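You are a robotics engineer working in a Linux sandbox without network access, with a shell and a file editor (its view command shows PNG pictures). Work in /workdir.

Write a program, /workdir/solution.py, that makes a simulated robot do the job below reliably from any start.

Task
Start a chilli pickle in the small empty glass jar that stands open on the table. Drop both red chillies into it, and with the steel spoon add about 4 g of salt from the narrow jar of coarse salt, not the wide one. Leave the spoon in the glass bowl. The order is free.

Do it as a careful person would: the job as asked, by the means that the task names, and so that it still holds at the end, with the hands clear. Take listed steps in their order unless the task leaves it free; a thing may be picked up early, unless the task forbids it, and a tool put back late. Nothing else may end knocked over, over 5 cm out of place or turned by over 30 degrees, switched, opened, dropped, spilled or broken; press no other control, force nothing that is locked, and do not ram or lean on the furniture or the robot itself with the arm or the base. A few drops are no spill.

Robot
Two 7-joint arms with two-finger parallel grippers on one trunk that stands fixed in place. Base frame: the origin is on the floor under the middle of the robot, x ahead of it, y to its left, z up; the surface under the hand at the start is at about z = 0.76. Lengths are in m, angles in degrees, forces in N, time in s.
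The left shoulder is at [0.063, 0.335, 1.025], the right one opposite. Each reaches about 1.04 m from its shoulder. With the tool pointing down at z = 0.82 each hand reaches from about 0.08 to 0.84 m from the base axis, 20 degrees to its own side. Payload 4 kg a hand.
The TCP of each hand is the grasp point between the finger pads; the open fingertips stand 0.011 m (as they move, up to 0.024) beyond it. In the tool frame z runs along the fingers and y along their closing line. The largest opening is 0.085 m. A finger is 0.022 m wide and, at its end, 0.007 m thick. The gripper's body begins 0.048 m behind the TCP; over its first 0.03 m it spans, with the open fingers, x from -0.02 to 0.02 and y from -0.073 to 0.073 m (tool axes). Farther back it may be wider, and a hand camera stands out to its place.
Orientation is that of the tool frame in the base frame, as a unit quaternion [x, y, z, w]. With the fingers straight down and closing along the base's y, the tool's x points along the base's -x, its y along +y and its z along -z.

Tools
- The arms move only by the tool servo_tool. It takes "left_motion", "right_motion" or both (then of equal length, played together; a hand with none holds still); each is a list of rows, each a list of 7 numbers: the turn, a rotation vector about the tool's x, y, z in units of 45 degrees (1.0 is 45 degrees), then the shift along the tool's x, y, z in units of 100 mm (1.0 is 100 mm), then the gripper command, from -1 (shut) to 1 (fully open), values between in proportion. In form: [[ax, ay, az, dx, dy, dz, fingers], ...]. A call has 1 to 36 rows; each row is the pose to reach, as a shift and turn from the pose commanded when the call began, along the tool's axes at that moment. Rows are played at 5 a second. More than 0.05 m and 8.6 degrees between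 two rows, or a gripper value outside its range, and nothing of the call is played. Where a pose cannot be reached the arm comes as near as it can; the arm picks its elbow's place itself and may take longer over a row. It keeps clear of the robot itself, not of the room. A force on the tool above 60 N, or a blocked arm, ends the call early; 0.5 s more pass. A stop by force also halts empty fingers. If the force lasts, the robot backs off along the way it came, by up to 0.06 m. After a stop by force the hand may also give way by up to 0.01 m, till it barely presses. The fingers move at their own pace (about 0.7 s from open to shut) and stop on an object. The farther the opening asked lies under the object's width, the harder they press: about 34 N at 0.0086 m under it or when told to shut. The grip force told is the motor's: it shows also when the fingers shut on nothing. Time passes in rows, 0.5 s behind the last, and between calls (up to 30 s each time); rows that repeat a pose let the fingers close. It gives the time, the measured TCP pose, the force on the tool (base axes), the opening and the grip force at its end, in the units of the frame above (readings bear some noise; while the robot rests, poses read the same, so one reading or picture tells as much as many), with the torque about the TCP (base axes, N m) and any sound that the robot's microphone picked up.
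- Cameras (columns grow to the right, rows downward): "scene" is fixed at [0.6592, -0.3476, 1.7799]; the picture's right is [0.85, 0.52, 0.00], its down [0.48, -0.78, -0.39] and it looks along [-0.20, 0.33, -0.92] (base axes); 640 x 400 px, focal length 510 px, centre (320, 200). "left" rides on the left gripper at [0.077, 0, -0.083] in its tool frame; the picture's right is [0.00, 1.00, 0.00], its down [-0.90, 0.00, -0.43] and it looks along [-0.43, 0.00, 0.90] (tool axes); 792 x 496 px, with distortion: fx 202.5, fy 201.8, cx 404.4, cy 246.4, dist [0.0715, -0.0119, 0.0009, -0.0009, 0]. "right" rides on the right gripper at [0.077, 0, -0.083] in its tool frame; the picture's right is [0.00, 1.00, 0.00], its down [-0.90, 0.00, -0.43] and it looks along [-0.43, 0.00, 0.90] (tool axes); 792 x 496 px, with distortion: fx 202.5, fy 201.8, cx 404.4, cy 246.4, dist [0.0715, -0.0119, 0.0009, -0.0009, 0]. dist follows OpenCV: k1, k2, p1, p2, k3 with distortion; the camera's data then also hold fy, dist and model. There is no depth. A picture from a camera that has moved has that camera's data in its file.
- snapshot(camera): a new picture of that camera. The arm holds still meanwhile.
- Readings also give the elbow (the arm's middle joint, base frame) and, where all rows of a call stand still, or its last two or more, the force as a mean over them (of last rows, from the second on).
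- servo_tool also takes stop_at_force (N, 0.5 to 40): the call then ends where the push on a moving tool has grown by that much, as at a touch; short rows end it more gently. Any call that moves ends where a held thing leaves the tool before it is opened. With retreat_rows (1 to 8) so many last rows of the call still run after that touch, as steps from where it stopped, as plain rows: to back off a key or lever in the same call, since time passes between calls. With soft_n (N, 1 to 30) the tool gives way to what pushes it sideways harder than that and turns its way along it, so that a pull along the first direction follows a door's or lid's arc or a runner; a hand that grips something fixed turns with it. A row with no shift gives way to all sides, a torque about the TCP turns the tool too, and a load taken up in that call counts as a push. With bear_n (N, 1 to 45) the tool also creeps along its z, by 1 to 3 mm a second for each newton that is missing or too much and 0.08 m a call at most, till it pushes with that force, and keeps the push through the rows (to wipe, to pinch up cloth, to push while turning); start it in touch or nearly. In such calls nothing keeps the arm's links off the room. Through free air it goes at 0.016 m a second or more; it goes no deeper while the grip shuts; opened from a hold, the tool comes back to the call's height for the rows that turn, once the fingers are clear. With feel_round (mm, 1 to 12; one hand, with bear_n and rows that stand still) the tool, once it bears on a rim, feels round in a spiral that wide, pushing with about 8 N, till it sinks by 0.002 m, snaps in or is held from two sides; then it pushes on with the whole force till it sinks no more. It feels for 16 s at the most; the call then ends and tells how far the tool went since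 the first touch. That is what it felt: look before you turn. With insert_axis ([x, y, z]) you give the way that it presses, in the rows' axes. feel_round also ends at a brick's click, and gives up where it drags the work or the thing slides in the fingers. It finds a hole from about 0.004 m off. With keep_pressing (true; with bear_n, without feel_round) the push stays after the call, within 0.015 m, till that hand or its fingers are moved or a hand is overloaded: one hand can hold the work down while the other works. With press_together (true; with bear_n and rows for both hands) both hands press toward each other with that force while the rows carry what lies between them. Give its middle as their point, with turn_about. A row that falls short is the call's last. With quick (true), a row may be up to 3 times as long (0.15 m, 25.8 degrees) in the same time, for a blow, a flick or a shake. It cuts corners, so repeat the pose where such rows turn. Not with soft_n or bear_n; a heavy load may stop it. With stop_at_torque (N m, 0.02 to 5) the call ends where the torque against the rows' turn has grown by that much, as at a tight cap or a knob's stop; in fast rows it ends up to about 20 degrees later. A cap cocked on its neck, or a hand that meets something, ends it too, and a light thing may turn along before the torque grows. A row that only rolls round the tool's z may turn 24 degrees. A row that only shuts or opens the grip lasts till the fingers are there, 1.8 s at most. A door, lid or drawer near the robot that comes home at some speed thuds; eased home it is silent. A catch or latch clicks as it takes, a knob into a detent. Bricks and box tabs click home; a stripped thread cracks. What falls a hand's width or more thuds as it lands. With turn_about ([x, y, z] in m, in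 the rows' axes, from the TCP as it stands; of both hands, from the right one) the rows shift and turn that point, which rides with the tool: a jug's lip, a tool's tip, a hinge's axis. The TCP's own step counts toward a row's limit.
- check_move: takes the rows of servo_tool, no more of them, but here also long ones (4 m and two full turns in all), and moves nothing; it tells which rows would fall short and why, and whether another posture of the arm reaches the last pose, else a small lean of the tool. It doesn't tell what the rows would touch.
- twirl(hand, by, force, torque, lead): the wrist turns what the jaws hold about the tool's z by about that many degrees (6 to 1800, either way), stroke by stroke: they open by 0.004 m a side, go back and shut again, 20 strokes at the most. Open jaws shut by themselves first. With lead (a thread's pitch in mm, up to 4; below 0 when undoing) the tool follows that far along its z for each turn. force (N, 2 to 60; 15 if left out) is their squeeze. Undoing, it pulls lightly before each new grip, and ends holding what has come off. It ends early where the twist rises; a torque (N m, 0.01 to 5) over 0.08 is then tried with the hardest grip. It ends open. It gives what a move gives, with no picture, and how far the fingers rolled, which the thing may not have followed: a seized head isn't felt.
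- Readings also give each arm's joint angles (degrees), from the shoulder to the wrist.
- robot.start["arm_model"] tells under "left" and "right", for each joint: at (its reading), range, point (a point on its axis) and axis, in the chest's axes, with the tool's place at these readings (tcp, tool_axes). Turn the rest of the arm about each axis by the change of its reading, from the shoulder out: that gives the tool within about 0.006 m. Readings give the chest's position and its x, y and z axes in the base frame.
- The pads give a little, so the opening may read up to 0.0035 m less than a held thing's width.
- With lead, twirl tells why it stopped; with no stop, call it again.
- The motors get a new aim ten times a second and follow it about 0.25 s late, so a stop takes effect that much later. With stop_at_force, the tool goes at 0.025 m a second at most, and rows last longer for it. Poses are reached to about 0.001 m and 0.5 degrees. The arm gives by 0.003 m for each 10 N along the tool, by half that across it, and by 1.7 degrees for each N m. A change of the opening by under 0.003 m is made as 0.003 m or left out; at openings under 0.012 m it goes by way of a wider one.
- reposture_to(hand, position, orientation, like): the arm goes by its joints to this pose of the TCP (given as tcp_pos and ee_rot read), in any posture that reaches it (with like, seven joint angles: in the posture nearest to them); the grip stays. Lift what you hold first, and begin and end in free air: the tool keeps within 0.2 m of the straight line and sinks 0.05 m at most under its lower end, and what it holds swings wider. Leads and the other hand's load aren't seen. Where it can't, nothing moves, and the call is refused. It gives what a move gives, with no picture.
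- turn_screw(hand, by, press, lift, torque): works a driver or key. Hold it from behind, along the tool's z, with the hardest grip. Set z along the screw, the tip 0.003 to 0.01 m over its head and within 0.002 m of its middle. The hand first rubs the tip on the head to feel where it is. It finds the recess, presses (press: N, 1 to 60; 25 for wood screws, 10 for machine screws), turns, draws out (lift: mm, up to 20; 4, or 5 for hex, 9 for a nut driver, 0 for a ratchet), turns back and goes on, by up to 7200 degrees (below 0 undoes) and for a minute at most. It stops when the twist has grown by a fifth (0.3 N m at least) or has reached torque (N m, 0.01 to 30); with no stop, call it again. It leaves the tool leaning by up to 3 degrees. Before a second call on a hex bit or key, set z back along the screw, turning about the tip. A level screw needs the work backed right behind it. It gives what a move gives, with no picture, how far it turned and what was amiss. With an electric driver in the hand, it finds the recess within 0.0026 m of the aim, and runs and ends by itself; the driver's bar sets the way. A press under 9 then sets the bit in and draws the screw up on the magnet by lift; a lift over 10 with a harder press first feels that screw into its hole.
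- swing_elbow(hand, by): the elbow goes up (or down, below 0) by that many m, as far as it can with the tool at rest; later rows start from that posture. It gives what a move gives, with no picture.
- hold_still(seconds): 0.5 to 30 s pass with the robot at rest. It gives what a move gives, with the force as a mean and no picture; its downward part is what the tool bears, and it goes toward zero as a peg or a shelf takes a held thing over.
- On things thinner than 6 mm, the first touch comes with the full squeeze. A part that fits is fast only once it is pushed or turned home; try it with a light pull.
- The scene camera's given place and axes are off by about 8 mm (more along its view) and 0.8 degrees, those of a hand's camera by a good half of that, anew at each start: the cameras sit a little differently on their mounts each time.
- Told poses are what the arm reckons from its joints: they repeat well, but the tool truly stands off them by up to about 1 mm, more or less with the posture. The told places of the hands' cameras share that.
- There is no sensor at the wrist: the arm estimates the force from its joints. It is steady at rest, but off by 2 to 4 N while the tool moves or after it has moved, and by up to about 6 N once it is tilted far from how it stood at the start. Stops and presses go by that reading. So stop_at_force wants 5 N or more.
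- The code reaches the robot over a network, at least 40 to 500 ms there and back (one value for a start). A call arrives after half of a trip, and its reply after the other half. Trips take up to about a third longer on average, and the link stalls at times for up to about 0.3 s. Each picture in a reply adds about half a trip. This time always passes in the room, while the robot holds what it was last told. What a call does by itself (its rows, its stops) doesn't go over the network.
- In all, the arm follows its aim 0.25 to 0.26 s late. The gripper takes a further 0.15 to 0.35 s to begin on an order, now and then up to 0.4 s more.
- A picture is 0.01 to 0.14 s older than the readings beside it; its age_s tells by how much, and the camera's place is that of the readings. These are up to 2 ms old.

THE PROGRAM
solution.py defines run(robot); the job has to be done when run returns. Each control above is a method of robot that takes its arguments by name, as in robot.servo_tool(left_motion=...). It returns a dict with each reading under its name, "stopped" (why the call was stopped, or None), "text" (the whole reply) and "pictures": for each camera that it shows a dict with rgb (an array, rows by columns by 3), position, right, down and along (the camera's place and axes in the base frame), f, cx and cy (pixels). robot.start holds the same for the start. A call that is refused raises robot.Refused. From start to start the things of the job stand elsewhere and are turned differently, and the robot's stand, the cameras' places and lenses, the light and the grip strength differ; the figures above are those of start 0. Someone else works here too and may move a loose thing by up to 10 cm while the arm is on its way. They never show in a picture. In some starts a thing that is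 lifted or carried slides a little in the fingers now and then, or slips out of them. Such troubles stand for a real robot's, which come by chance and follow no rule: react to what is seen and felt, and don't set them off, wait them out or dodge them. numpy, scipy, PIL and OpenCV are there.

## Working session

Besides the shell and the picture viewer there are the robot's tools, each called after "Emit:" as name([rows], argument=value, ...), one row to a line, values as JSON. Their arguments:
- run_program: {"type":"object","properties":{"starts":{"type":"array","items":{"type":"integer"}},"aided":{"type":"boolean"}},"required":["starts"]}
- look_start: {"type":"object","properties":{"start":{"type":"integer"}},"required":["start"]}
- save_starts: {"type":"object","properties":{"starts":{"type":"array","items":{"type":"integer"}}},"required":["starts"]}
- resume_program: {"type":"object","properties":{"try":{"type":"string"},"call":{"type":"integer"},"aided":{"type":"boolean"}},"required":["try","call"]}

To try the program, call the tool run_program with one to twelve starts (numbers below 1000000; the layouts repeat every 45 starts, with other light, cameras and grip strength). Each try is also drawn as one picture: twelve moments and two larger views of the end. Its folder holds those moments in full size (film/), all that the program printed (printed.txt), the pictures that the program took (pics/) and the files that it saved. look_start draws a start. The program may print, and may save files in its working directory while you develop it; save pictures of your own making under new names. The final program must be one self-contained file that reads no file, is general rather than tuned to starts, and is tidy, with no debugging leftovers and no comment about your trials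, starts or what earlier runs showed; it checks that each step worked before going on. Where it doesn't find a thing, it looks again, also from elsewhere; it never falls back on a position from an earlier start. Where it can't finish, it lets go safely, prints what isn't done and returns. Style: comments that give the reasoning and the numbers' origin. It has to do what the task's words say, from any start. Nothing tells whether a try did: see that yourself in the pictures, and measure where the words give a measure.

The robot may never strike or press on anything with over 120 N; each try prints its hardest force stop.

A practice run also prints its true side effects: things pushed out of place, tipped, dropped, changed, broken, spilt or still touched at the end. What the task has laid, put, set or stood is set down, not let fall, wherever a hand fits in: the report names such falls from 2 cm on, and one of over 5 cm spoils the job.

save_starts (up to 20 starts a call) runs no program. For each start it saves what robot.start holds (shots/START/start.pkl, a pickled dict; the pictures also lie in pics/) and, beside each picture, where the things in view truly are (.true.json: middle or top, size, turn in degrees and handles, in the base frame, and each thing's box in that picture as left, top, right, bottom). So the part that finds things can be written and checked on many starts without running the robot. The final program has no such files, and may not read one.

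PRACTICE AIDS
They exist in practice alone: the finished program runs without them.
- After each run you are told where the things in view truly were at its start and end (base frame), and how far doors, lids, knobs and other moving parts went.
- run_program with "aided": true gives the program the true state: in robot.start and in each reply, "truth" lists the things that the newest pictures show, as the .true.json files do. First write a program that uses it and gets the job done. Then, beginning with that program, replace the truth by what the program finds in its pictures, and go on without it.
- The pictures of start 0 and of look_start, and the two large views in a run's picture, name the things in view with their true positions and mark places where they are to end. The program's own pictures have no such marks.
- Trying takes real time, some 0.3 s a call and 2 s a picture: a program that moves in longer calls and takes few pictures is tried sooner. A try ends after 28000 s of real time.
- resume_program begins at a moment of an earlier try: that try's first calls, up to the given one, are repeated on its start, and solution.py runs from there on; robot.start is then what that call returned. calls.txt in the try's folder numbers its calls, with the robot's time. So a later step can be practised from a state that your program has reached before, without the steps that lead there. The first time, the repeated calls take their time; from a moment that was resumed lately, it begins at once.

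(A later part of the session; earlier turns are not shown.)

View /workdir/view/a.png

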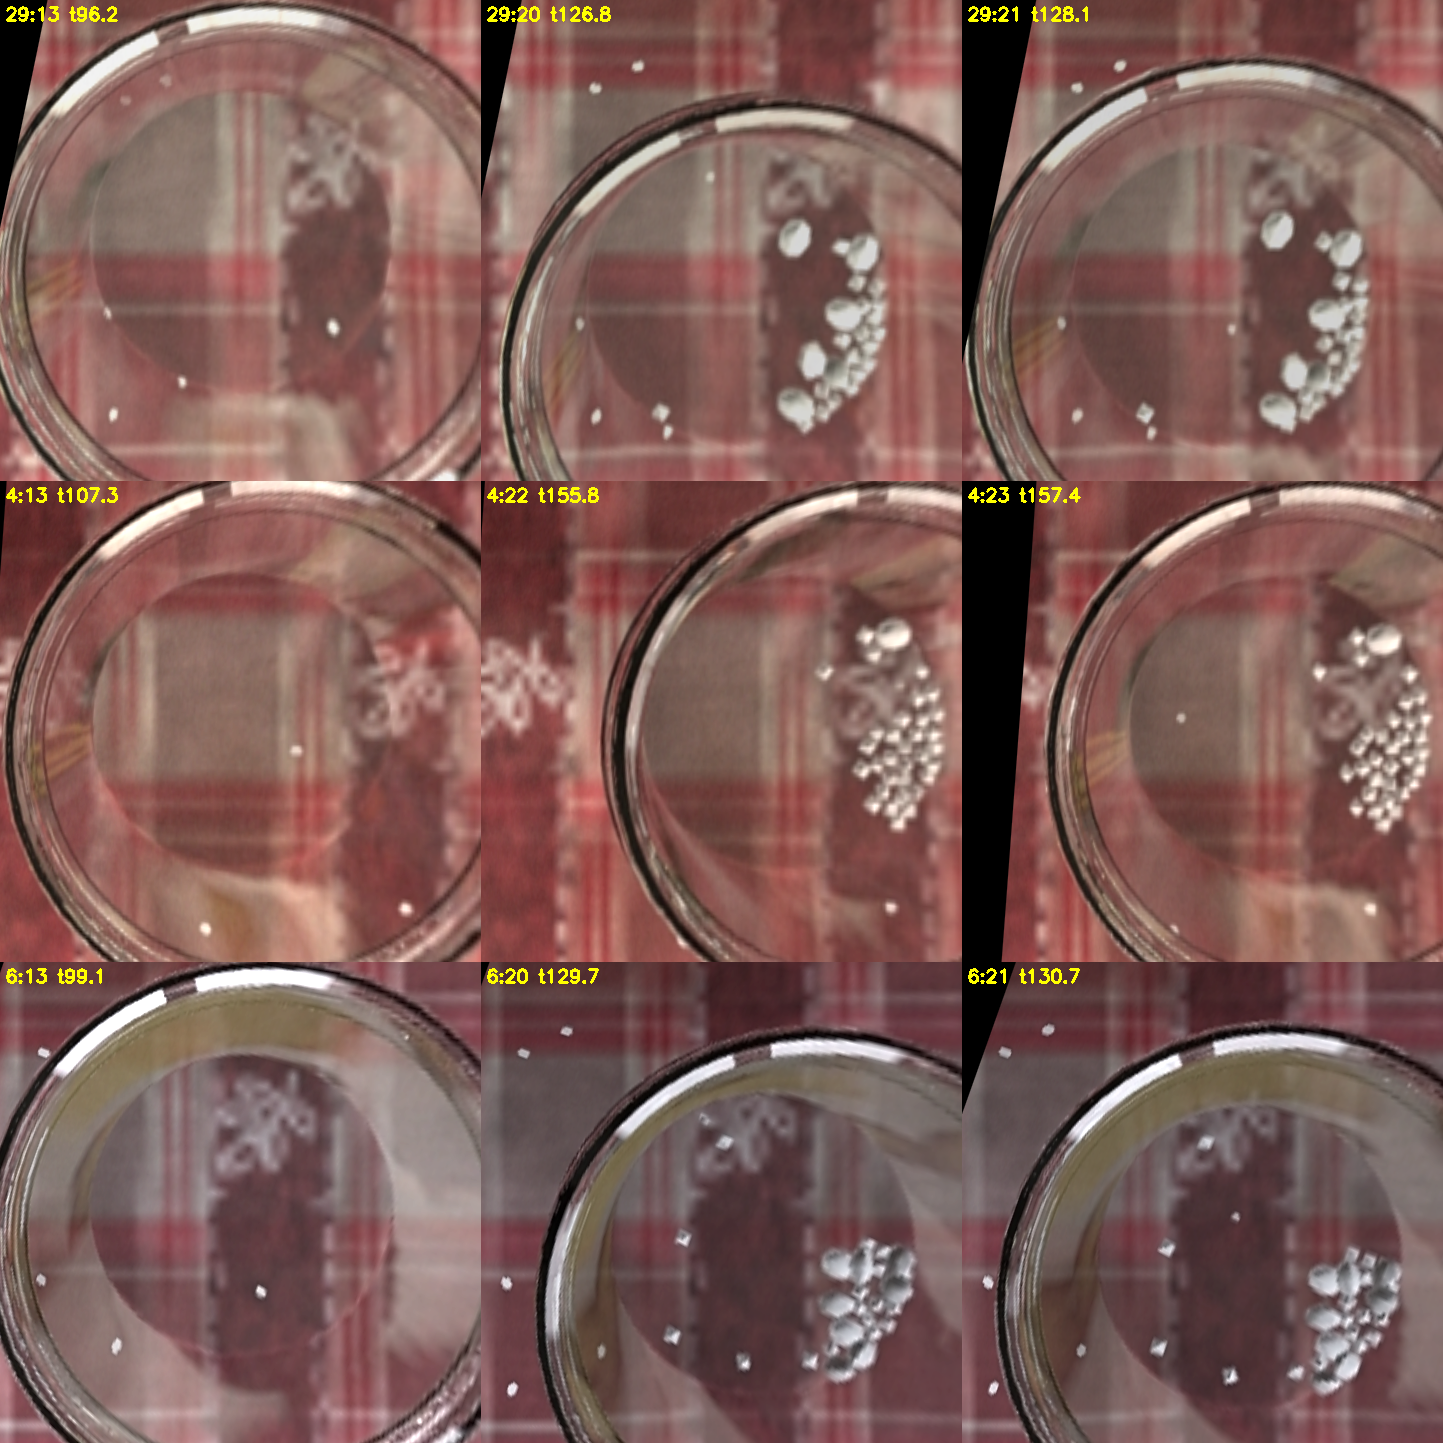

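```bash
cd /workdir && ls && wc -l src/*.py && cat /tmp/dots.py && ls runs | tail -40
```

```text
__pycache__
dev
exp
pics
runs
shots
solution.py
src
src_019
src_020
src_edge
start0
view
    96 src/10_geometry.py
   179 src/20_camera.py
   355 src/30_arms.py
   110 src/40_seeing.py
   110 src/45_spoon.py
    58 src/47_jar.py
    67 src/48_salt.py
   243 src/60_job.py
   497 src/70_salt.py
   260 src/80_chillies.py
    16 src/90_run.py
  1991 total
exec(open('/workdir/dev/devlib.py').read())
ims=[]
for s in map(int,sys.argv[2:]):
    P=[p for p in metapics(s,sys.argv[1]) if p.tag=='count'][:3]
    c=find_vessel([P[0]],'empty jar',P[0].m['places']['empty jar'],0.04)[0]
    g=Grid.around(c,0.06,0.00025); pts=g.points(TABLE)
    for p in P+[P[-1]]*(3-len(P)):
        im=p.sample(p.rgb,pts).astype(np.float32); im=np.clip(im*200/np.percentile(im,98),0,255).astype(np.uint8).copy()
        cv2.putText(im,'%d:%d t%.1f'%(s,p.k,p.m['time']),(5,20),0,0.6,(255,255,0),2); ims.append(im)
save(tile(ims,3))
013_start0
013_start10
013_start18
013_start2
014_start0
014_start10
014_start18
014_start2
015_start11
015_start12
015_start5
015_start8
016_start11
016_start12
016_start5
016_start8
017_start11
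017_start12
017_start5
017_start8
018_start13
018_start14
018_start17
018_start19
019_start12
019_start20
019_start21
019_start22
020_start23
020_start24
020_start26
020_start27
021_start0
021_start18
021_start21
021_start28
021_start29
021_start4
021_start47
021_start6
```

```bash
cd /workdir && cat src/10_geometry.py src/20_camera.py src/30_arms.py
```

```text
import itertools

import cv2
import numpy as np
from scipy import ndimage
from scipy.optimize import least_squares, minimize
from scipy.spatial.transform import Rotation

UP = np.array([0.0, 0.0, 1.0])
HANDS = ("left", "right")
OTHER = {"left": "right", "right": "left"}
TABLE = 0.76


def unit(v):
    v = np.asarray(v, float)
    return v / np.linalg.norm(v)


def heading(azimuth, dip=0.0):
    """Unit vector at that azimuth, dip degrees below the level."""
    a, d = np.radians(azimuth), np.radians(dip)
    return np.array([np.cos(a) * np.cos(d), np.sin(a) * np.cos(d), -np.sin(d)])


def azimuth_of(v):
    return float(np.degrees(np.arctan2(v[1], v[0])))


def dip_of(v):
    return float(np.degrees(np.arcsin(np.clip(-unit(v)[2], -1, 1))))


def wrap(degrees):
    return (degrees + 180.0) % 360.0 - 180.0


def turn(axis, degrees):
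    return Rotation.from_rotvec(unit(axis) * np.radians(degrees)).as_matrix()


def axes(z, x):
    """Rotation whose third column is z and whose first is as near to x as can be."""
    z = unit(z)
    x = unit(np.asarray(x, float) - z * np.dot(x, z))
    return np.column_stack([x, np.cross(z, x), z])


def pose(position=(0, 0, 0), rotation=np.eye(3)):
    T = np.eye(4)
    T[:3, :3], T[:3, 3] = rotation, position
    return T


def inverse(T):
    return pose(-T[:3, :3].T @ T[:3, 3], T[:3, :3].T)


def carry(T, points):
    return np.asarray(points, float) @ T[:3, :3].T + T[:3, 3]


def shifted(T, by):
    return pose(T[:3, 3] + by, T[:3, :3])


def swung(T, point, axis, degrees):
    """T turned about the line through point."""
    R = turn(axis, degrees)
    return pose(point + R @ (T[:3, 3] - point), R @ T[:3, :3])


def gap(A, B):
    """Distance (m) and angle (degrees) between two poses."""
    cos = (np.trace(A[:3, :3].T @ B[:3, :3]) - 1) / 2
    return np.linalg.norm(A[:3, 3] - B[:3, 3]), np.degrees(np.arccos(np.clip(cos, -1, 1)))


def line(A, B, step=0.04, swing=7.5):
    """Poses from A (left out) to B, no more than step and swing apart."""
    distance, angle = gap(A, B)
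    n = max(1, int(np.ceil(max(distance / step, angle / swing))))
    spin = Rotation.from_matrix(A[:3, :3].T @ B[:3, :3]).as_rotvec()
    return [pose(A[:3, 3] + (B[:3, 3] - A[:3, 3]) * k / n,
                 A[:3, :3] @ Rotation.from_rotvec(spin * k / n).as_matrix()) for k in range(1, n + 1)]


def route(poses, step=0.04, swing=7.5):
    return [T for A, B in zip(poses, poses[1:]) for T in line(A, B, step, swing)]


def circle(centre, radius, normal=UP, n=72):
    R = axes(normal, [0.36, 0.8, 0.48])
    t = np.arange(n) * 2 * np.pi / n
    return np.asarray(centre) + radius * (np.outer(np.cos(t), R[:, 0]) + np.outer(np.sin(t), R[:, 1]))


# ---------------------------------------------------------------- cameras

class Picture:
    """One picture with its camera. mount (shift and rotation vector, camera axes) is the
    correction to the told place; all pictures of a camera share the same array."""

    def __init__(self, data, mount, name, tool, opening):
        self.name, self.mount, self.tool, self.opening = name, mount, tool, opening
        self.rgb = np.ascontiguousarray(data["rgb"])
        told = np.column_stack([data["right"], data["down"], data["along"]])
        self.told = pose(data["position"], Rotation.from_matrix(told).as_matrix())
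        self.focal = np.array([data["f"], data.get("fy", data["f"])])
        self.centre = np.array([data["cx"], data["cy"]]) - 0.5
        self.dist = np.array(data.get("dist", np.zeros(5)), float)
        self.cover = []         # balls (x, y, z, radius) round what the hand holds, where that is in the way

    def place(self, mount=None):
        m = self.mount if mount is None else mount
        return self.told @ pose(m[:3], Rotation.from_rotvec(m[3:]).as_matrix())

    @property
    def eye(self):
        return self.place()[:3, 3]

    def project(self, points):
        c = carry(inverse(self.place()), points)
        x, y = np.moveaxis(c[..., :2] / np.maximum(c[..., 2:], 1e-4), -1, 0)
        r = np.minimum(x * x + y * y, 6.0)      # beyond the corners the polynomial folds back
        k1, k2, p1, p2 = self.dist[:4]
        g = 1 + k1 * r + k2 * r * r
        return np.stack([x * g + 2 * p1 * x * y + p2 * (r + 2 * x * x),
                         y * g + 2 * p2 * x * y + p1 * (r + 2 * y * y)], -1) * self.focal + self.centre

    def bearings(self, pixels):
        """Lines of sight in the camera's own axes."""
        seen = ((np.asarray(pixels, float) - self.centre) / self.focal).reshape(-1, 1, 2)
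        flat = cv2.undistortPointsIter(seen, np.eye(3), self.dist, None, None, (1, 20, 0))[:, 0]
        return np.column_stack([flat, np.ones(len(flat))])

    def on_level(self, pixels, z):
        T = self.place()
        rays = self.bearings(pixels) @ T[:3, :3].T
        return T[:3, 3] + rays * ((z - T[2, 3]) / rays[:, 2])[:, None]

    def sample(self, image, points):
        pixels = self.project(points).astype(np.float32)
        count = pixels.size // 2
        flat = np.resize(pixels, (-(-count // 512), 512, 2))        # remap takes no very long rows
        values = cv2.remap(image, flat, None, cv2.INTER_LINEAR).reshape((-1,) + image.shape[2:])
        return values[:count].reshape(pixels.shape[:-1] + image.shape[2:])

    def free(self):
        """1 where the picture shows the room and not the camera's own gripper. The outline is that
        of a finger and its link (y and z in mm, on the tool's upper face), drawn 3 mm too large."""
        mask = np.ones(self.rgb.shape[:2], np.uint8)
        half = 500 * self.opening
        tip = 25 - 13 * (half / 42.5) ** 3          # the fingers draw back as they open
        side = np.array([[0, -44], [0.75 * half - 3, -42], [0.75 * half - 3, tip - 19], [half - 4, tip], [half + 9, tip],
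                         [half + 15, tip - 13], [half + 16, tip - 39], [half + 31, tip - 42], [half + 37, tip - 47],
                         [64 + half / 3, -62], [64 + half / 3, -75], [0, -75]])
        shapes = [carry(self.tool, np.column_stack([np.full(len(side), 11), side * [sign, 1]]) / 1000) for sign in (-1, 1)]
        shapes += [circle(centre, radius, centre - self.eye, 16) for *centre, radius in self.cover
                   if (centre - self.eye) @ self.told[:3, 2] > radius]
        for shape in shapes:
            cv2.fillPoly(mask, [np.int32(self.project(shape))], 0)
        return mask

    def shows(self, points):
        return self.sample(self.free().astype(np.float32), points) > 0.99

    def grain(self, points):
        """Size of a pixel at these points, on a level surface (mean of both directions)."""
        rays = np.asarray(points) - self.eye
        distance = np.linalg.norm(rays, axis=-1)
        return distance / self.focal[0] / np.sqrt(np.maximum(-rays[..., 2] / distance, 0.05))


class Grid:
    """Level raster in the base frame: rows run along x, columns along y."""

    def __init__(self, low, high, step):
        self.low, self.step = np.array(low[:2], float), step
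        self.shape = tuple(int(round((b - a) / step)) + 1 for a, b in zip(low[:2], high[:2]))

    @classmethod
    def around(cls, centre, reach, step):
        return cls(np.array(centre[:2]) - reach, np.array(centre[:2]) + reach, step)

    def points(self, z):
        cells = np.moveaxis(np.indices(self.shape), 0, -1)
        return self.at(cells, z)

    def at(self, cells, z):
        xy = self.low + np.asarray(cells, float) * self.step
        return np.concatenate([xy, np.full(xy.shape[:-1] + (1,), z)], -1)

    def cell(self, points):
        return (np.asarray(points)[..., :2] - self.low) / self.step


def blur(image, sigma):
    return cv2.GaussianBlur(image, (0, 0), sigma)


def peak(score):
    """Place of the highest value, to a fraction of a cell."""
    i, j = np.unravel_index(np.argmax(score), score.shape)
    place = np.array([i, j], float)
    if 0 < i < score.shape[0] - 1 and 0 < j < score.shape[1] - 1:
        for k, (a, b, c) in enumerate((score[i - 1:i + 2, j], score[i, j - 1:j + 2])):
            place[k] += 0.5 * (a - c) / min(a - 2 * b + c, -1e-9)
    return place, float(score[i, j])


def cloth_matches(a, b, reach):
    """Spots of the tablecloth seen in both pictures, as lines of sight in each. reach (cells)
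    stays under half of the pattern's 4 cm repeat."""
    grid = Grid((0.15, -0.7), (1.25, 0.7), 0.002)
    points = grid.points(TABLE)
    grains = [p.grain(points) for p in (a, b)]
    usable = a.shows(points) & b.shows(points) & (np.maximum(*grains) < 0.0045)
    half = 13
    usable = cv2.erode(usable.astype(np.uint8), np.ones((2 * half + 7,) * 2, np.uint8), borderValue=0)
    usable[:half + reach + 1] = usable[-half - reach - 1:] = 0
    usable[:, :half + reach + 1] = usable[:, -half - reach - 1:] = 0
    if not usable.any():
        return None
    flat = [blur(p.sample(np.log(p.rgb[..., 1].astype(np.float32) + 12), points), 0.9) for p in (a, b)]
    flat = [f - blur(f, 6) for f in flat]
    corners = cv2.goodFeaturesToTrack(flat[0], 150, 0.02, 12, mask=usable, blockSize=13)
    found = []
    for j, i in [] if corners is None else corners[:, 0].astype(int):
        w = half + reach
        score = cv2.matchTemplate(flat[1][i - w:i + w + 1, j - w:j + w + 1],
                                  flat[0][i - half:i + half + 1, j - half:j + half + 1], cv2.TM_CCOEFF_NORMED)
        place, best = peak(score)
        if best > 0.75 and np.abs(place - reach).max() < reach - 0.5:
            found.append([i, j, i + place[0] - reach, j + place[1] - reach, np.hypot(grains[0][i, j], grains[1][i, j])])
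    if len(found) < 8:
        return None
    found = np.array(found)
    return (a, b, a.bearings(a.project(grid.at(found[:, :2], TABLE))),
            b.bearings(b.project(grid.at(found[:, 2:4], TABLE))), found[:, 4])


def calibrate(pictures, mounts):
    """Finds how each camera sits on its mount: with the right mounts, a spot of the cloth lies
    at the same place in all pictures. The priors are the told errors of the cameras. Returns the
    number of spots that agree."""
    names = sorted({p.name for p in pictures})
    spread = np.tile([0.003, 0.003, 0.006, 0.006, 0.006, 0.006], len(names))

    def misfit(x, pairs):
        trial = dict(zip(names, (x * spread).reshape(-1, 6)))
        parts = [x]
        for a, b, seen_a, seen_b, size in pairs:
            spots = []
            for p, seen in ((a, seen_a), (b, seen_b)):
                T = p.place(trial[p.name])
                rays = seen @ T[:3, :3].T
                spots.append(T[:2, 3] + rays[:, :2] * ((TABLE - T[2, 3]) / rays[:, 2:]))
            error = (spots[0] - spots[1]) / (0.3 * size[:, None] + 0.0003)
            parts.append((error / (1 + np.sum(error ** 2, 1, keepdims=True) / 4) ** 0.35).ravel())
        return np.concatenate(parts)

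    x = np.concatenate([mounts[n] for n in names]) / spread
    agreeing = 0
    for reach in (10, 4):
        pairs = [m for a, b in itertools.combinations(pictures, 2) for m in [cloth_matches(a, b, reach)] if m]
        if not pairs:
            break
        fit = least_squares(misfit, x, args=(pairs,), max_nfev=25)
        x = fit.x
        for n, m in zip(names, (x * spread).reshape(-1, 6)):
            mounts[n][:] = m
        agreeing = int(np.sum(np.hypot(*fit.fun[len(x):].reshape(-1, 2).T) < 1.2))
    return agreeing


# ---------------------------------------------------------------- the arms and what is in their way

class Arm:
    """Kinematics of one arm from the told model. Every method works on a batch of postures."""

    def __init__(self, start, hand):
        model, chest = start["arm_model"][hand], np.array(start["chest position"])
        self.zero, self.limits = np.radians(model["at"]), np.radians(model["range"])
        self.points = np.array(model["point"]) + chest
        self.axes = np.array([unit(a) for a in model["axis"]])
        self.shoulder = self.points[1]
        self.tool = pose(np.array(model["tcp"]) + chest,
                         Rotation.from_matrix(np.array(model["tool_axes"]).T).as_matrix())
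        self.twists = np.zeros((7, 4, 4))
        for twist, axis, point in zip(self.twists, self.axes, self.points):
            twist[:3, :3] = np.cross(axis, np.eye(3)).T
            twist[:3, 3] = -np.cross(axis, point)

    def forward(self, q):
        """Tool pose, and a point and the direction of each joint axis."""
        t = (q - self.zero)[..., None, None]
        links = np.eye(4) + np.sin(t) * self.twists + (1 - np.cos(t)) * (self.twists @ self.twists)
        for i in range(1, 7):
            links[..., i, :, :] = links[..., i - 1, :, :] @ links[..., i, :, :]
        R = links[..., :3, :3]
        return (links[..., 6, :, :] @ self.tool, (R @ self.points[..., None])[..., 0] + links[..., :3, 3],
                (R @ self.axes[..., None])[..., 0])

    def approach(self, q, goal, rounds, frozen=()):
        """Least joint motion toward the goals, which is also how the robot follows its rows.
        Returns the postures and how far they fall short (m; a radian counts as 0.3 m)."""
        for k in range(rounds + 1):
            T, points, directions = self.forward(q)
            spin = Rotation.from_matrix(goal[:, :3, :3] @ T[:, :3, :3].transpose(0, 2, 1)).as_rotvec()
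            error = np.hstack([goal[:, :3, 3] - T[:, :3, 3], 0.3 * spin])
            if k == rounds:
                return q, np.linalg.norm(error, axis=1)
            J = np.concatenate([np.cross(directions, T[:, None, :3, 3] - points), 0.3 * directions], 2)
            J[:, list(frozen)] = 0
            step = (J @ np.linalg.solve(J.transpose(0, 2, 1) @ J + 1e-4 * np.eye(6), error[..., None]))[..., 0]
            step *= np.minimum(1, 0.4 / (np.abs(step).max(1, keepdims=True) + 1e-9))
            q = np.clip(q + step, *self.limits.T)

    def follow(self, q, paths):
        """Postures and shortfalls along paths of tool poses; short paths wait at their end."""
        postures, shortfalls = [], []
        for k in range(max(map(len, paths))):
            q, short = self.approach(q, np.array([p[min(k, len(p) - 1)] for p in paths]), 3)
            postures.append(q)
            shortfalls.append(short)
        return np.stack(postures, 1), np.stack(shortfalls, 1)

    def upright(self, goals):
        """For each goal the two postures with the elbow on top: wrist bent one way or the other."""
        goals = np.repeat(np.array(goals), 2, 0)
        upper, fore, hand = 0.421, 0.314, 0.31          # link lengths, from the told model
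        wrist = goals[:, :3, 3] - hand * goals[:, :3, 2] - self.shoulder
        span = np.clip(np.linalg.norm(wrist, axis=1), 0.25, 0.73)
        q = np.zeros((len(goals), 7))
        q[:, 0] = -np.arctan2(wrist[:, 1], wrist[:, 0])
        q[:, 1] = (np.arctan2(np.hypot(wrist[:, 0], wrist[:, 1]), wrist[:, 2])
                   - np.arccos((upper ** 2 + span ** 2 - fore ** 2) / (2 * upper * span)))
        q[:, 3] = np.arccos((span ** 2 - upper ** 2 - fore ** 2) / (2 * upper * fore))
< truncated lines 340-374 >
... -1)


class Room:
    """What stands on the table: a height map of everything that hides the cloth, and the glass
    things, which hide nothing, as upright cylinders (x, y, radius, top)."""
    UNSEEN = TABLE + 0.125      # where the cloth was not seen, something as tall as the jars may stand

    def __init__(self):
        self.grid = Grid((0.1, -0.8), (1.3, 0.8), 0.005)
        self.heights = np.full(self.grid.shape, self.UNSEEN)
        self.cloth = self.heights == TABLE          # where bare cloth was seen
        self.glass = {}

    def survey(self, pictures):
        """Where two pictures show the same piece of cloth, both lines of sight to it are free.
        The map holds the highest point that no such line passes through."""
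        fine = Grid((0.1, -0.8), (1.3, 0.8), 0.0025)
        points = fine.points(TABLE)
        flats, usable = [], []
        for p in pictures:
            flat = blur(p.sample(np.log(p.rgb[..., 1].astype(np.float32) + 12), points), 1.3)
            flats.append(flat - blur(flat, 5))
            usable.append(p.shows(points) & (p.grain(points) < 0.006))
        cloth = np.zeros((len(pictures),) + fine.shape, np.float32)
        for a, b in itertools.combinations(range(len(pictures)), 2):
            alike = 2 * blur(flats[a] * flats[b], 3) / (blur(flats[a] ** 2 + flats[b] ** 2, 3) + 0.0004)
            same = cv2.morphologyEx(np.uint8((alike > 0.75) & usable[a] & usable[b]), cv2.MORPH_OPEN, np.ones((7, 7)))
            cloth[[a, b]] += same
        levels = np.arange(TABLE + 0.01, self.UNSEEN, 0.01)
        solid = np.ones((len(levels),) + self.grid.shape, bool)
        for layer, z in zip(solid, levels):
            for p, seen in zip(pictures, cloth):
                cells = fine.cell(p.eye + (self.grid.points(z) - p.eye) * (p.eye[2] - TABLE) / (p.eye[2] - z))
                layer &= cv2.remap(seen, np.float32(cells[..., 1]), np.float32(cells[..., 0]), cv2.INTER_NEAREST) == 0
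        # What floats was only hidden: a thing stands on the table, and overhangs its foot by 15 mm at most.
        solid = ndimage.binary_opening(solid, np.ones((1, 3, 3)))
        standing = solid & ndimage.maximum_filter(np.logical_and.accumulate(solid), (1, 7, 7))
        self.heights = np.max(np.where(standing, levels[:, None, None] + 0.005, TABLE), 0)
        self.cloth = self.heights == TABLE

    def clear(self, centre, radius):
        self.heights[np.linalg.norm(self.grid.points(0)[..., :2] - centre[:2], axis=-1) < radius] = TABLE

    def open_up(self, centre, radius):
        """Round a small thing on open cloth, what counts as unseen is the air beyond the table's edge."""
        parts = ndimage.label(self.heights > TABLE)[0]
        unseen = np.isin(parts, parts[self.heights > self.UNSEEN - 0.005])
        self.heights[unseen & (np.linalg.norm(self.grid.points(0)[..., :2] - centre[:2], axis=-1) < radius)] = TABLE

    def height(self, points):
        cells = np.rint(self.grid.cell(points)).astype(int)
        return self.heights[tuple(np.clip(cells[..., k], 0, self.grid.shape[k] - 1) for k in (0, 1))]

    def crowding(self, balls, margin, skip=()):
        """How deep (m) the balls, grown by margin, reach into things, at the worst."""
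        centres, radii = balls[..., :3], balls[..., 3] + margin
        worst = np.zeros(radii.shape)
        low = centres[..., 2] - radii < self.UNSEEN
        c, r = centres[low], radii[low]
        deep = np.zeros(len(r))
        underside = np.vstack([-UP, circle(-0.55 * UP, 0.83, n=8)])
        for direction in underside:
            points = c + r[:, None] * direction
            top = self.height(points)
            deep = np.maximum(deep, np.where(top > TABLE, top, TABLE - margin - 0.006) - points[:, 2])
        deep = np.minimum(deep, 0.012)          # the map is coarse and errs on the tall side
        for name, (x, y, radius, top) in self.glass.items():
            if name not in skip:
                outside = np.hypot(c[:, 0] - x, c[:, 1] - y) - radius
                above = c[:, 2] - top
                away = np.where(np.maximum(outside, above) > 0,
                                np.hypot(np.maximum(outside, 0), np.maximum(above, 0)), np.maximum(outside, above))
                deep = np.maximum(deep, r - away)
        worst[low] = deep
        return worst


class GiveUp(Exception):
    """A step cannot be done; the text says why."""


class Hands:
    """The robot: its readings, its pictures, and moves that are checked against the model first."""

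    def __init__(self, robot):
        self.robot, self.now = robot, robot.start
        self.arms = {h: Arm(robot.start, h) for h in HANDS}
        self.aim = {h: self.tool(h) for h in HANDS}
        self.grip = {h: 1.0 for h in HANDS}
        self.load = {h: [] for h in HANDS}
        self.mounts = {name: np.zeros(6) for name in HANDS}
        self.room = Room()
        self.stop = None            # why the last move was stopped

    def tool(self, hand):
        return pose(self.now[hand + "_tcp_pos"], Rotation.from_quat(self.now[hand + "_ee_rot"]).as_matrix())

    def joints(self, hand):
        return np.radians(self.now[hand + "_joint angles"])

    def opening(self, hand):
        return self.now[hand + "_gripper_width"]

    def picture(self, camera, reply=None):
        reply = reply or self.robot.snapshot(camera=camera)
        return Picture(reply["pictures"][camera], self.mounts[camera], camera, self.tool(camera), self.opening(camera))

    def play(self, hand, path, opening=None, **options):
        """Runs the tool through these poses. Returns whether it got to the last one."""
        if opening is not None:
            self.grip[hand] = float(np.clip(opening / 0.0425 - 1, -1, 1))
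        for first in range(0, len(path), 36):
            part = path[first:first + 36]
            steps = [inverse(self.aim[hand]) @ T for T in part]
            rows = [[*map(float, Rotation.from_matrix(S[:3, :3]).as_rotvec() / (np.pi / 4)),
                     *map(float, S[:3, 3] / 0.1), self.grip[hand]] for S in steps]
            self.now = self.robot.servo_tool(**{hand + "_motion": rows}, **options)
            self.stop = self.now["stopped"]
            if "blocked" in (self.stop or ""):      # the arm swings back to where it was stopped
                self.now = self.robot.hold_still(seconds=1.0)
            distance, angle = gap(part[-1], self.tool(hand))
            while not self.stop and (distance > 0.003 or angle > 1.5):      # near full stretch the arm settles slowly
                DEBUG('   LATE', hand, round(distance, 4), round(angle, 1), self.now['time_s'])
                self.now, before = self.robot.hold_still(seconds=0.5), distance + 0.002 * angle
                distance, angle = gap(part[-1], self.tool(hand))
                if distance + 0.002 * angle > before - 0.0005:
                    break
            # Rows count from the commanded pose, which becomes the measured one after a stop.
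            self.aim[hand] = part[-1] if not self.stop and distance < 0.003 and angle < 1.5 else self.tool(hand)
            if self.stop or distance > 0.008 or angle > 3:
                return False
        return True

    def move(self, hand, *poses, step=0.04, swing=7.5, **options):
        return self.play(hand, route([self.aim[hand], *poses], step, swing), **options)

    def fingers(self, hand, opening):
        """A row that only works the fingers lasts till they are there."""
        self.play(hand, [self.aim[hand]], opening)
        return self.opening(hand)

    def clearance(self, hand, balls, skip=()):
        """For each way, how near (m) the hand and the forearm come to the rest of the robot."""
        other = OTHER[hand]
        # The arms' own posts and the mast between them, as seen in the scene picture.
        fixed = [(x, y, z, 0.05) for x, y in ((0.06, 0.33), (0.06, -0.33), (-0.02, 0)) for z in (0.8, 0.88, 0.96)]
        fixed = np.array(fixed + [(-0.02, 0, z, 0.04) for z in np.arange(1.04, 1.6, 0.08)])
        if other not in skip:
            fixed = np.vstack([fixed, self.arms[other].balls(self.joints(other), self.opening(other), self.load[other])])
        flat = balls[..., :-4, :].reshape(-1, 4)
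        apart = np.sqrt(np.maximum(np.sum(flat[:, :3] ** 2, 1)[:, None] + np.sum(fixed[:, :3] ** 2, 1)
                                   - 2 * flat[:, :3] @ fixed[:, :3].T, 0)) - flat[:, 3:] - fixed[:, 3]
        return apart.min(1).reshape(len(balls), -1).min(1)

    def costs(self, hand, postures, shortfalls, opening, skip):
        """One number for each way through these postures; over 100 it must not be taken."""
        arm = self.arms[hand]
        balls = arm.balls(postures, opening, self.load[hand])
        apart = self.clearance(hand, balls, skip)
        deep = self.room.crowding(balls, 0.012, skip).max(1)
        jerk = np.degrees(np.abs(np.diff(postures, axis=1, prepend=postures[:, :1]))).max((1, 2))
        return (arm.strain(postures).max(1) + arm.strain(postures[:, -1]) + 1000 * (shortfalls.max(1) > 0.003)
                + np.sum((deep / 0.003) ** 2, 1) + 200 * (deep.max(1) > 0.0121)
                + (np.maximum(0, 0.02 - apart) / 0.003) ** 2 + (np.maximum(0, jerk - 18) / 10) ** 2)

    def rank(self, hand, options, opening=None, skip=()):
        """options are (penalty, key poses). Tries each from the elbow-up postures at its first pose;
        returns (cost, index, posture) of those that can be done, best first."""
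        arm = self.arms[hand]
        starts = arm.upright([keys[0] for _, keys in options])
        paths = [[keys[0]] + route(keys, 0.04, 12) for _, keys in options for _ in range(2)]
        cost = self.costs(hand, *arm.follow(starts, paths), opening or self.opening(hand), skip)
        total = cost + np.repeat([penalty for penalty, _ in options], 2)
        return [(total[k], k // 2, starts[k]) for k in np.argsort(total) if cost[k] < 100]

    def reach(self, hand, options, opening=None, skip=(), steady=False, step=0.045, swing=8.0):
        """Brings the tool to the first pose of the best option and returns that option's index.
        Ways there are straight or by the joints, and arched more or less; steady allows only
        straight ones, which keep a load level."""
        arm, here, q = self.arms[hand], self.aim[hand], self.joints(hand)
        width = opening or self.opening(hand)
        ranked = self.rank(hand, options, opening, skip)
        if not ranked:
            raise GiveUp("the %s hand has no clear way to the place" % hand)
        ways = []
        for _, index, goal in ranked[:10]:
            first = options[index][1][0]
            shapes = [line(here, first, 0.02, 4)]
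            if not steady:
                shapes.append(list(arm.forward(np.linspace(q, goal, 40)[1:-1])[0]) + [first])
            for shape, arch in itertools.product(shapes, (0, 0.06, 0.13)):
                rise = arch * np.minimum(1, 5 * np.minimum(s := np.linspace(0, 1, len(shape) + 1)[1:], 1 - s))
                ways.append((index, thin([here] + [shifted(T, UP * z) for T, z in zip(shape, rise)], step, swing)))
        postures, shortfalls = arm.follow(np.tile(q, (len(ways), 1)), [way for _, way in ways])
        # What the hand is bound for (skip) is kept clear of on the way, unless the hand starts from it.
        cost, careful = (self.costs(hand, postures, shortfalls, width, s) for s in (skip, set(skip) & set(HANDS)))
        # With the elbow raised on arrival, what comes after depends only on which way the wrist is bent.
        after = {(index, goal[5] > 0): total for total, index, goal in ranked}
        total = np.minimum(careful, 500) + 1000 * (cost >= 100) + [
            after.get((index, end[5] > 0), 1000) + 0.03 * len(way) for (index, way), end in zip(ways, postures[:, -1])]
        index, way = ways[int(np.argmin(total))]
        if total.min() < (1000 if steady else ranked[0][0] + 12):
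            if not self.play(hand, way, opening):
                raise GiveUp("the %s hand did not get through" % hand)
            self.raise_elbow(hand)
            if steady or self.can(hand, options[index][1], skip):
                return index
        elif steady:
            raise GiveUp("the %s hand has no level way to the place" % hand)
        self.change_posture(hand, options[ranked[0][1]][1][0], ranked[0][2], opening)
        return ranked[0][1]

    def can(self, hand, keys, skip=()):
        """Whether the tool can go through these poses from the present posture."""
        way = self.arms[hand].follow(self.joints(hand)[None], [route([self.aim[hand], *keys], 0.04, 12)])
        return self.costs(hand, *way, self.opening(hand), skip)[0] < 100

    def raise_elbow(self, hand):
        """Following the tool lets the elbow drift aside, and the more so the further it has drifted."""
        arm = self.arms[hand]
        elbows = arm.forward(np.vstack([arm.upright([self.aim[hand]])[0], self.joints(hand)]))[1][:, 3]
        if elbows[0, 2] - elbows[1, 2] > 0.015:
            self.now = self.robot.swing_elbow(hand=hand, by=float(elbows[0, 2] - elbows[1, 2]))
            DEBUG('   elbow', hand, (elbows[0] - elbows[1]).round(3), np.degrees(self.joints(hand)).round(), gap(self.aim[hand], self.tool(hand)), self.now['time_s'])

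    def change_posture(self, hand, target, goal, opening):
        """Goes by the joints, high above everything, where following the tool ends in a bad posture."""
        arm = self.arms[hand]
        raised, high = (shifted(T, UP * max(0, 1.05 - T[2, 3])) for T in (self.aim[hand], target))
        first, like = arm.follow(np.array([self.joints(hand), goal]), [line(self.aim[hand], raised), line(target, high)])[0][:, -1]
        way = np.vstack([np.linspace(self.joints(hand), first, 5), np.linspace(first, like, 25)])
        if self.clearance(hand, arm.balls(way[None], self.opening(hand), self.load[hand]))[0] < 0:
            raise GiveUp("the %s arm has no room to change its posture" % hand)
        if raised[2, 3] > self.aim[hand][2, 3] + 0.01:
            self.move(hand, raised)
        try:
            self.now = self.robot.reposture_to(
                hand=hand, position=high[:3, 3].tolist(), like=np.degrees(like).tolist(),
                orientation=Rotation.from_matrix(high[:3, :3]).as_quat().tolist())
        except self.robot.Refused as refusal:
            raise GiveUp("the %s arm cannot change its posture (%s)" % (hand, refusal))
        self.aim[hand] = self.tool(hand)
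        if not self.move(hand, target, opening=opening):
            raise GiveUp("the %s hand did not get through" % hand)


def thin(poses, step, swing):
    """As few rows as step and swing allow along these poses (the first is left out)."""
    fine = route(poses, step / 4, swing / 4)
    rows, last = [], poses[0]
    for T, following in zip(fine, fine[1:]):
        distance, angle = gap(last, following)
        if distance > step or angle > swing:
            rows.append(last := T)
    return rows + [poses[-1]]
```

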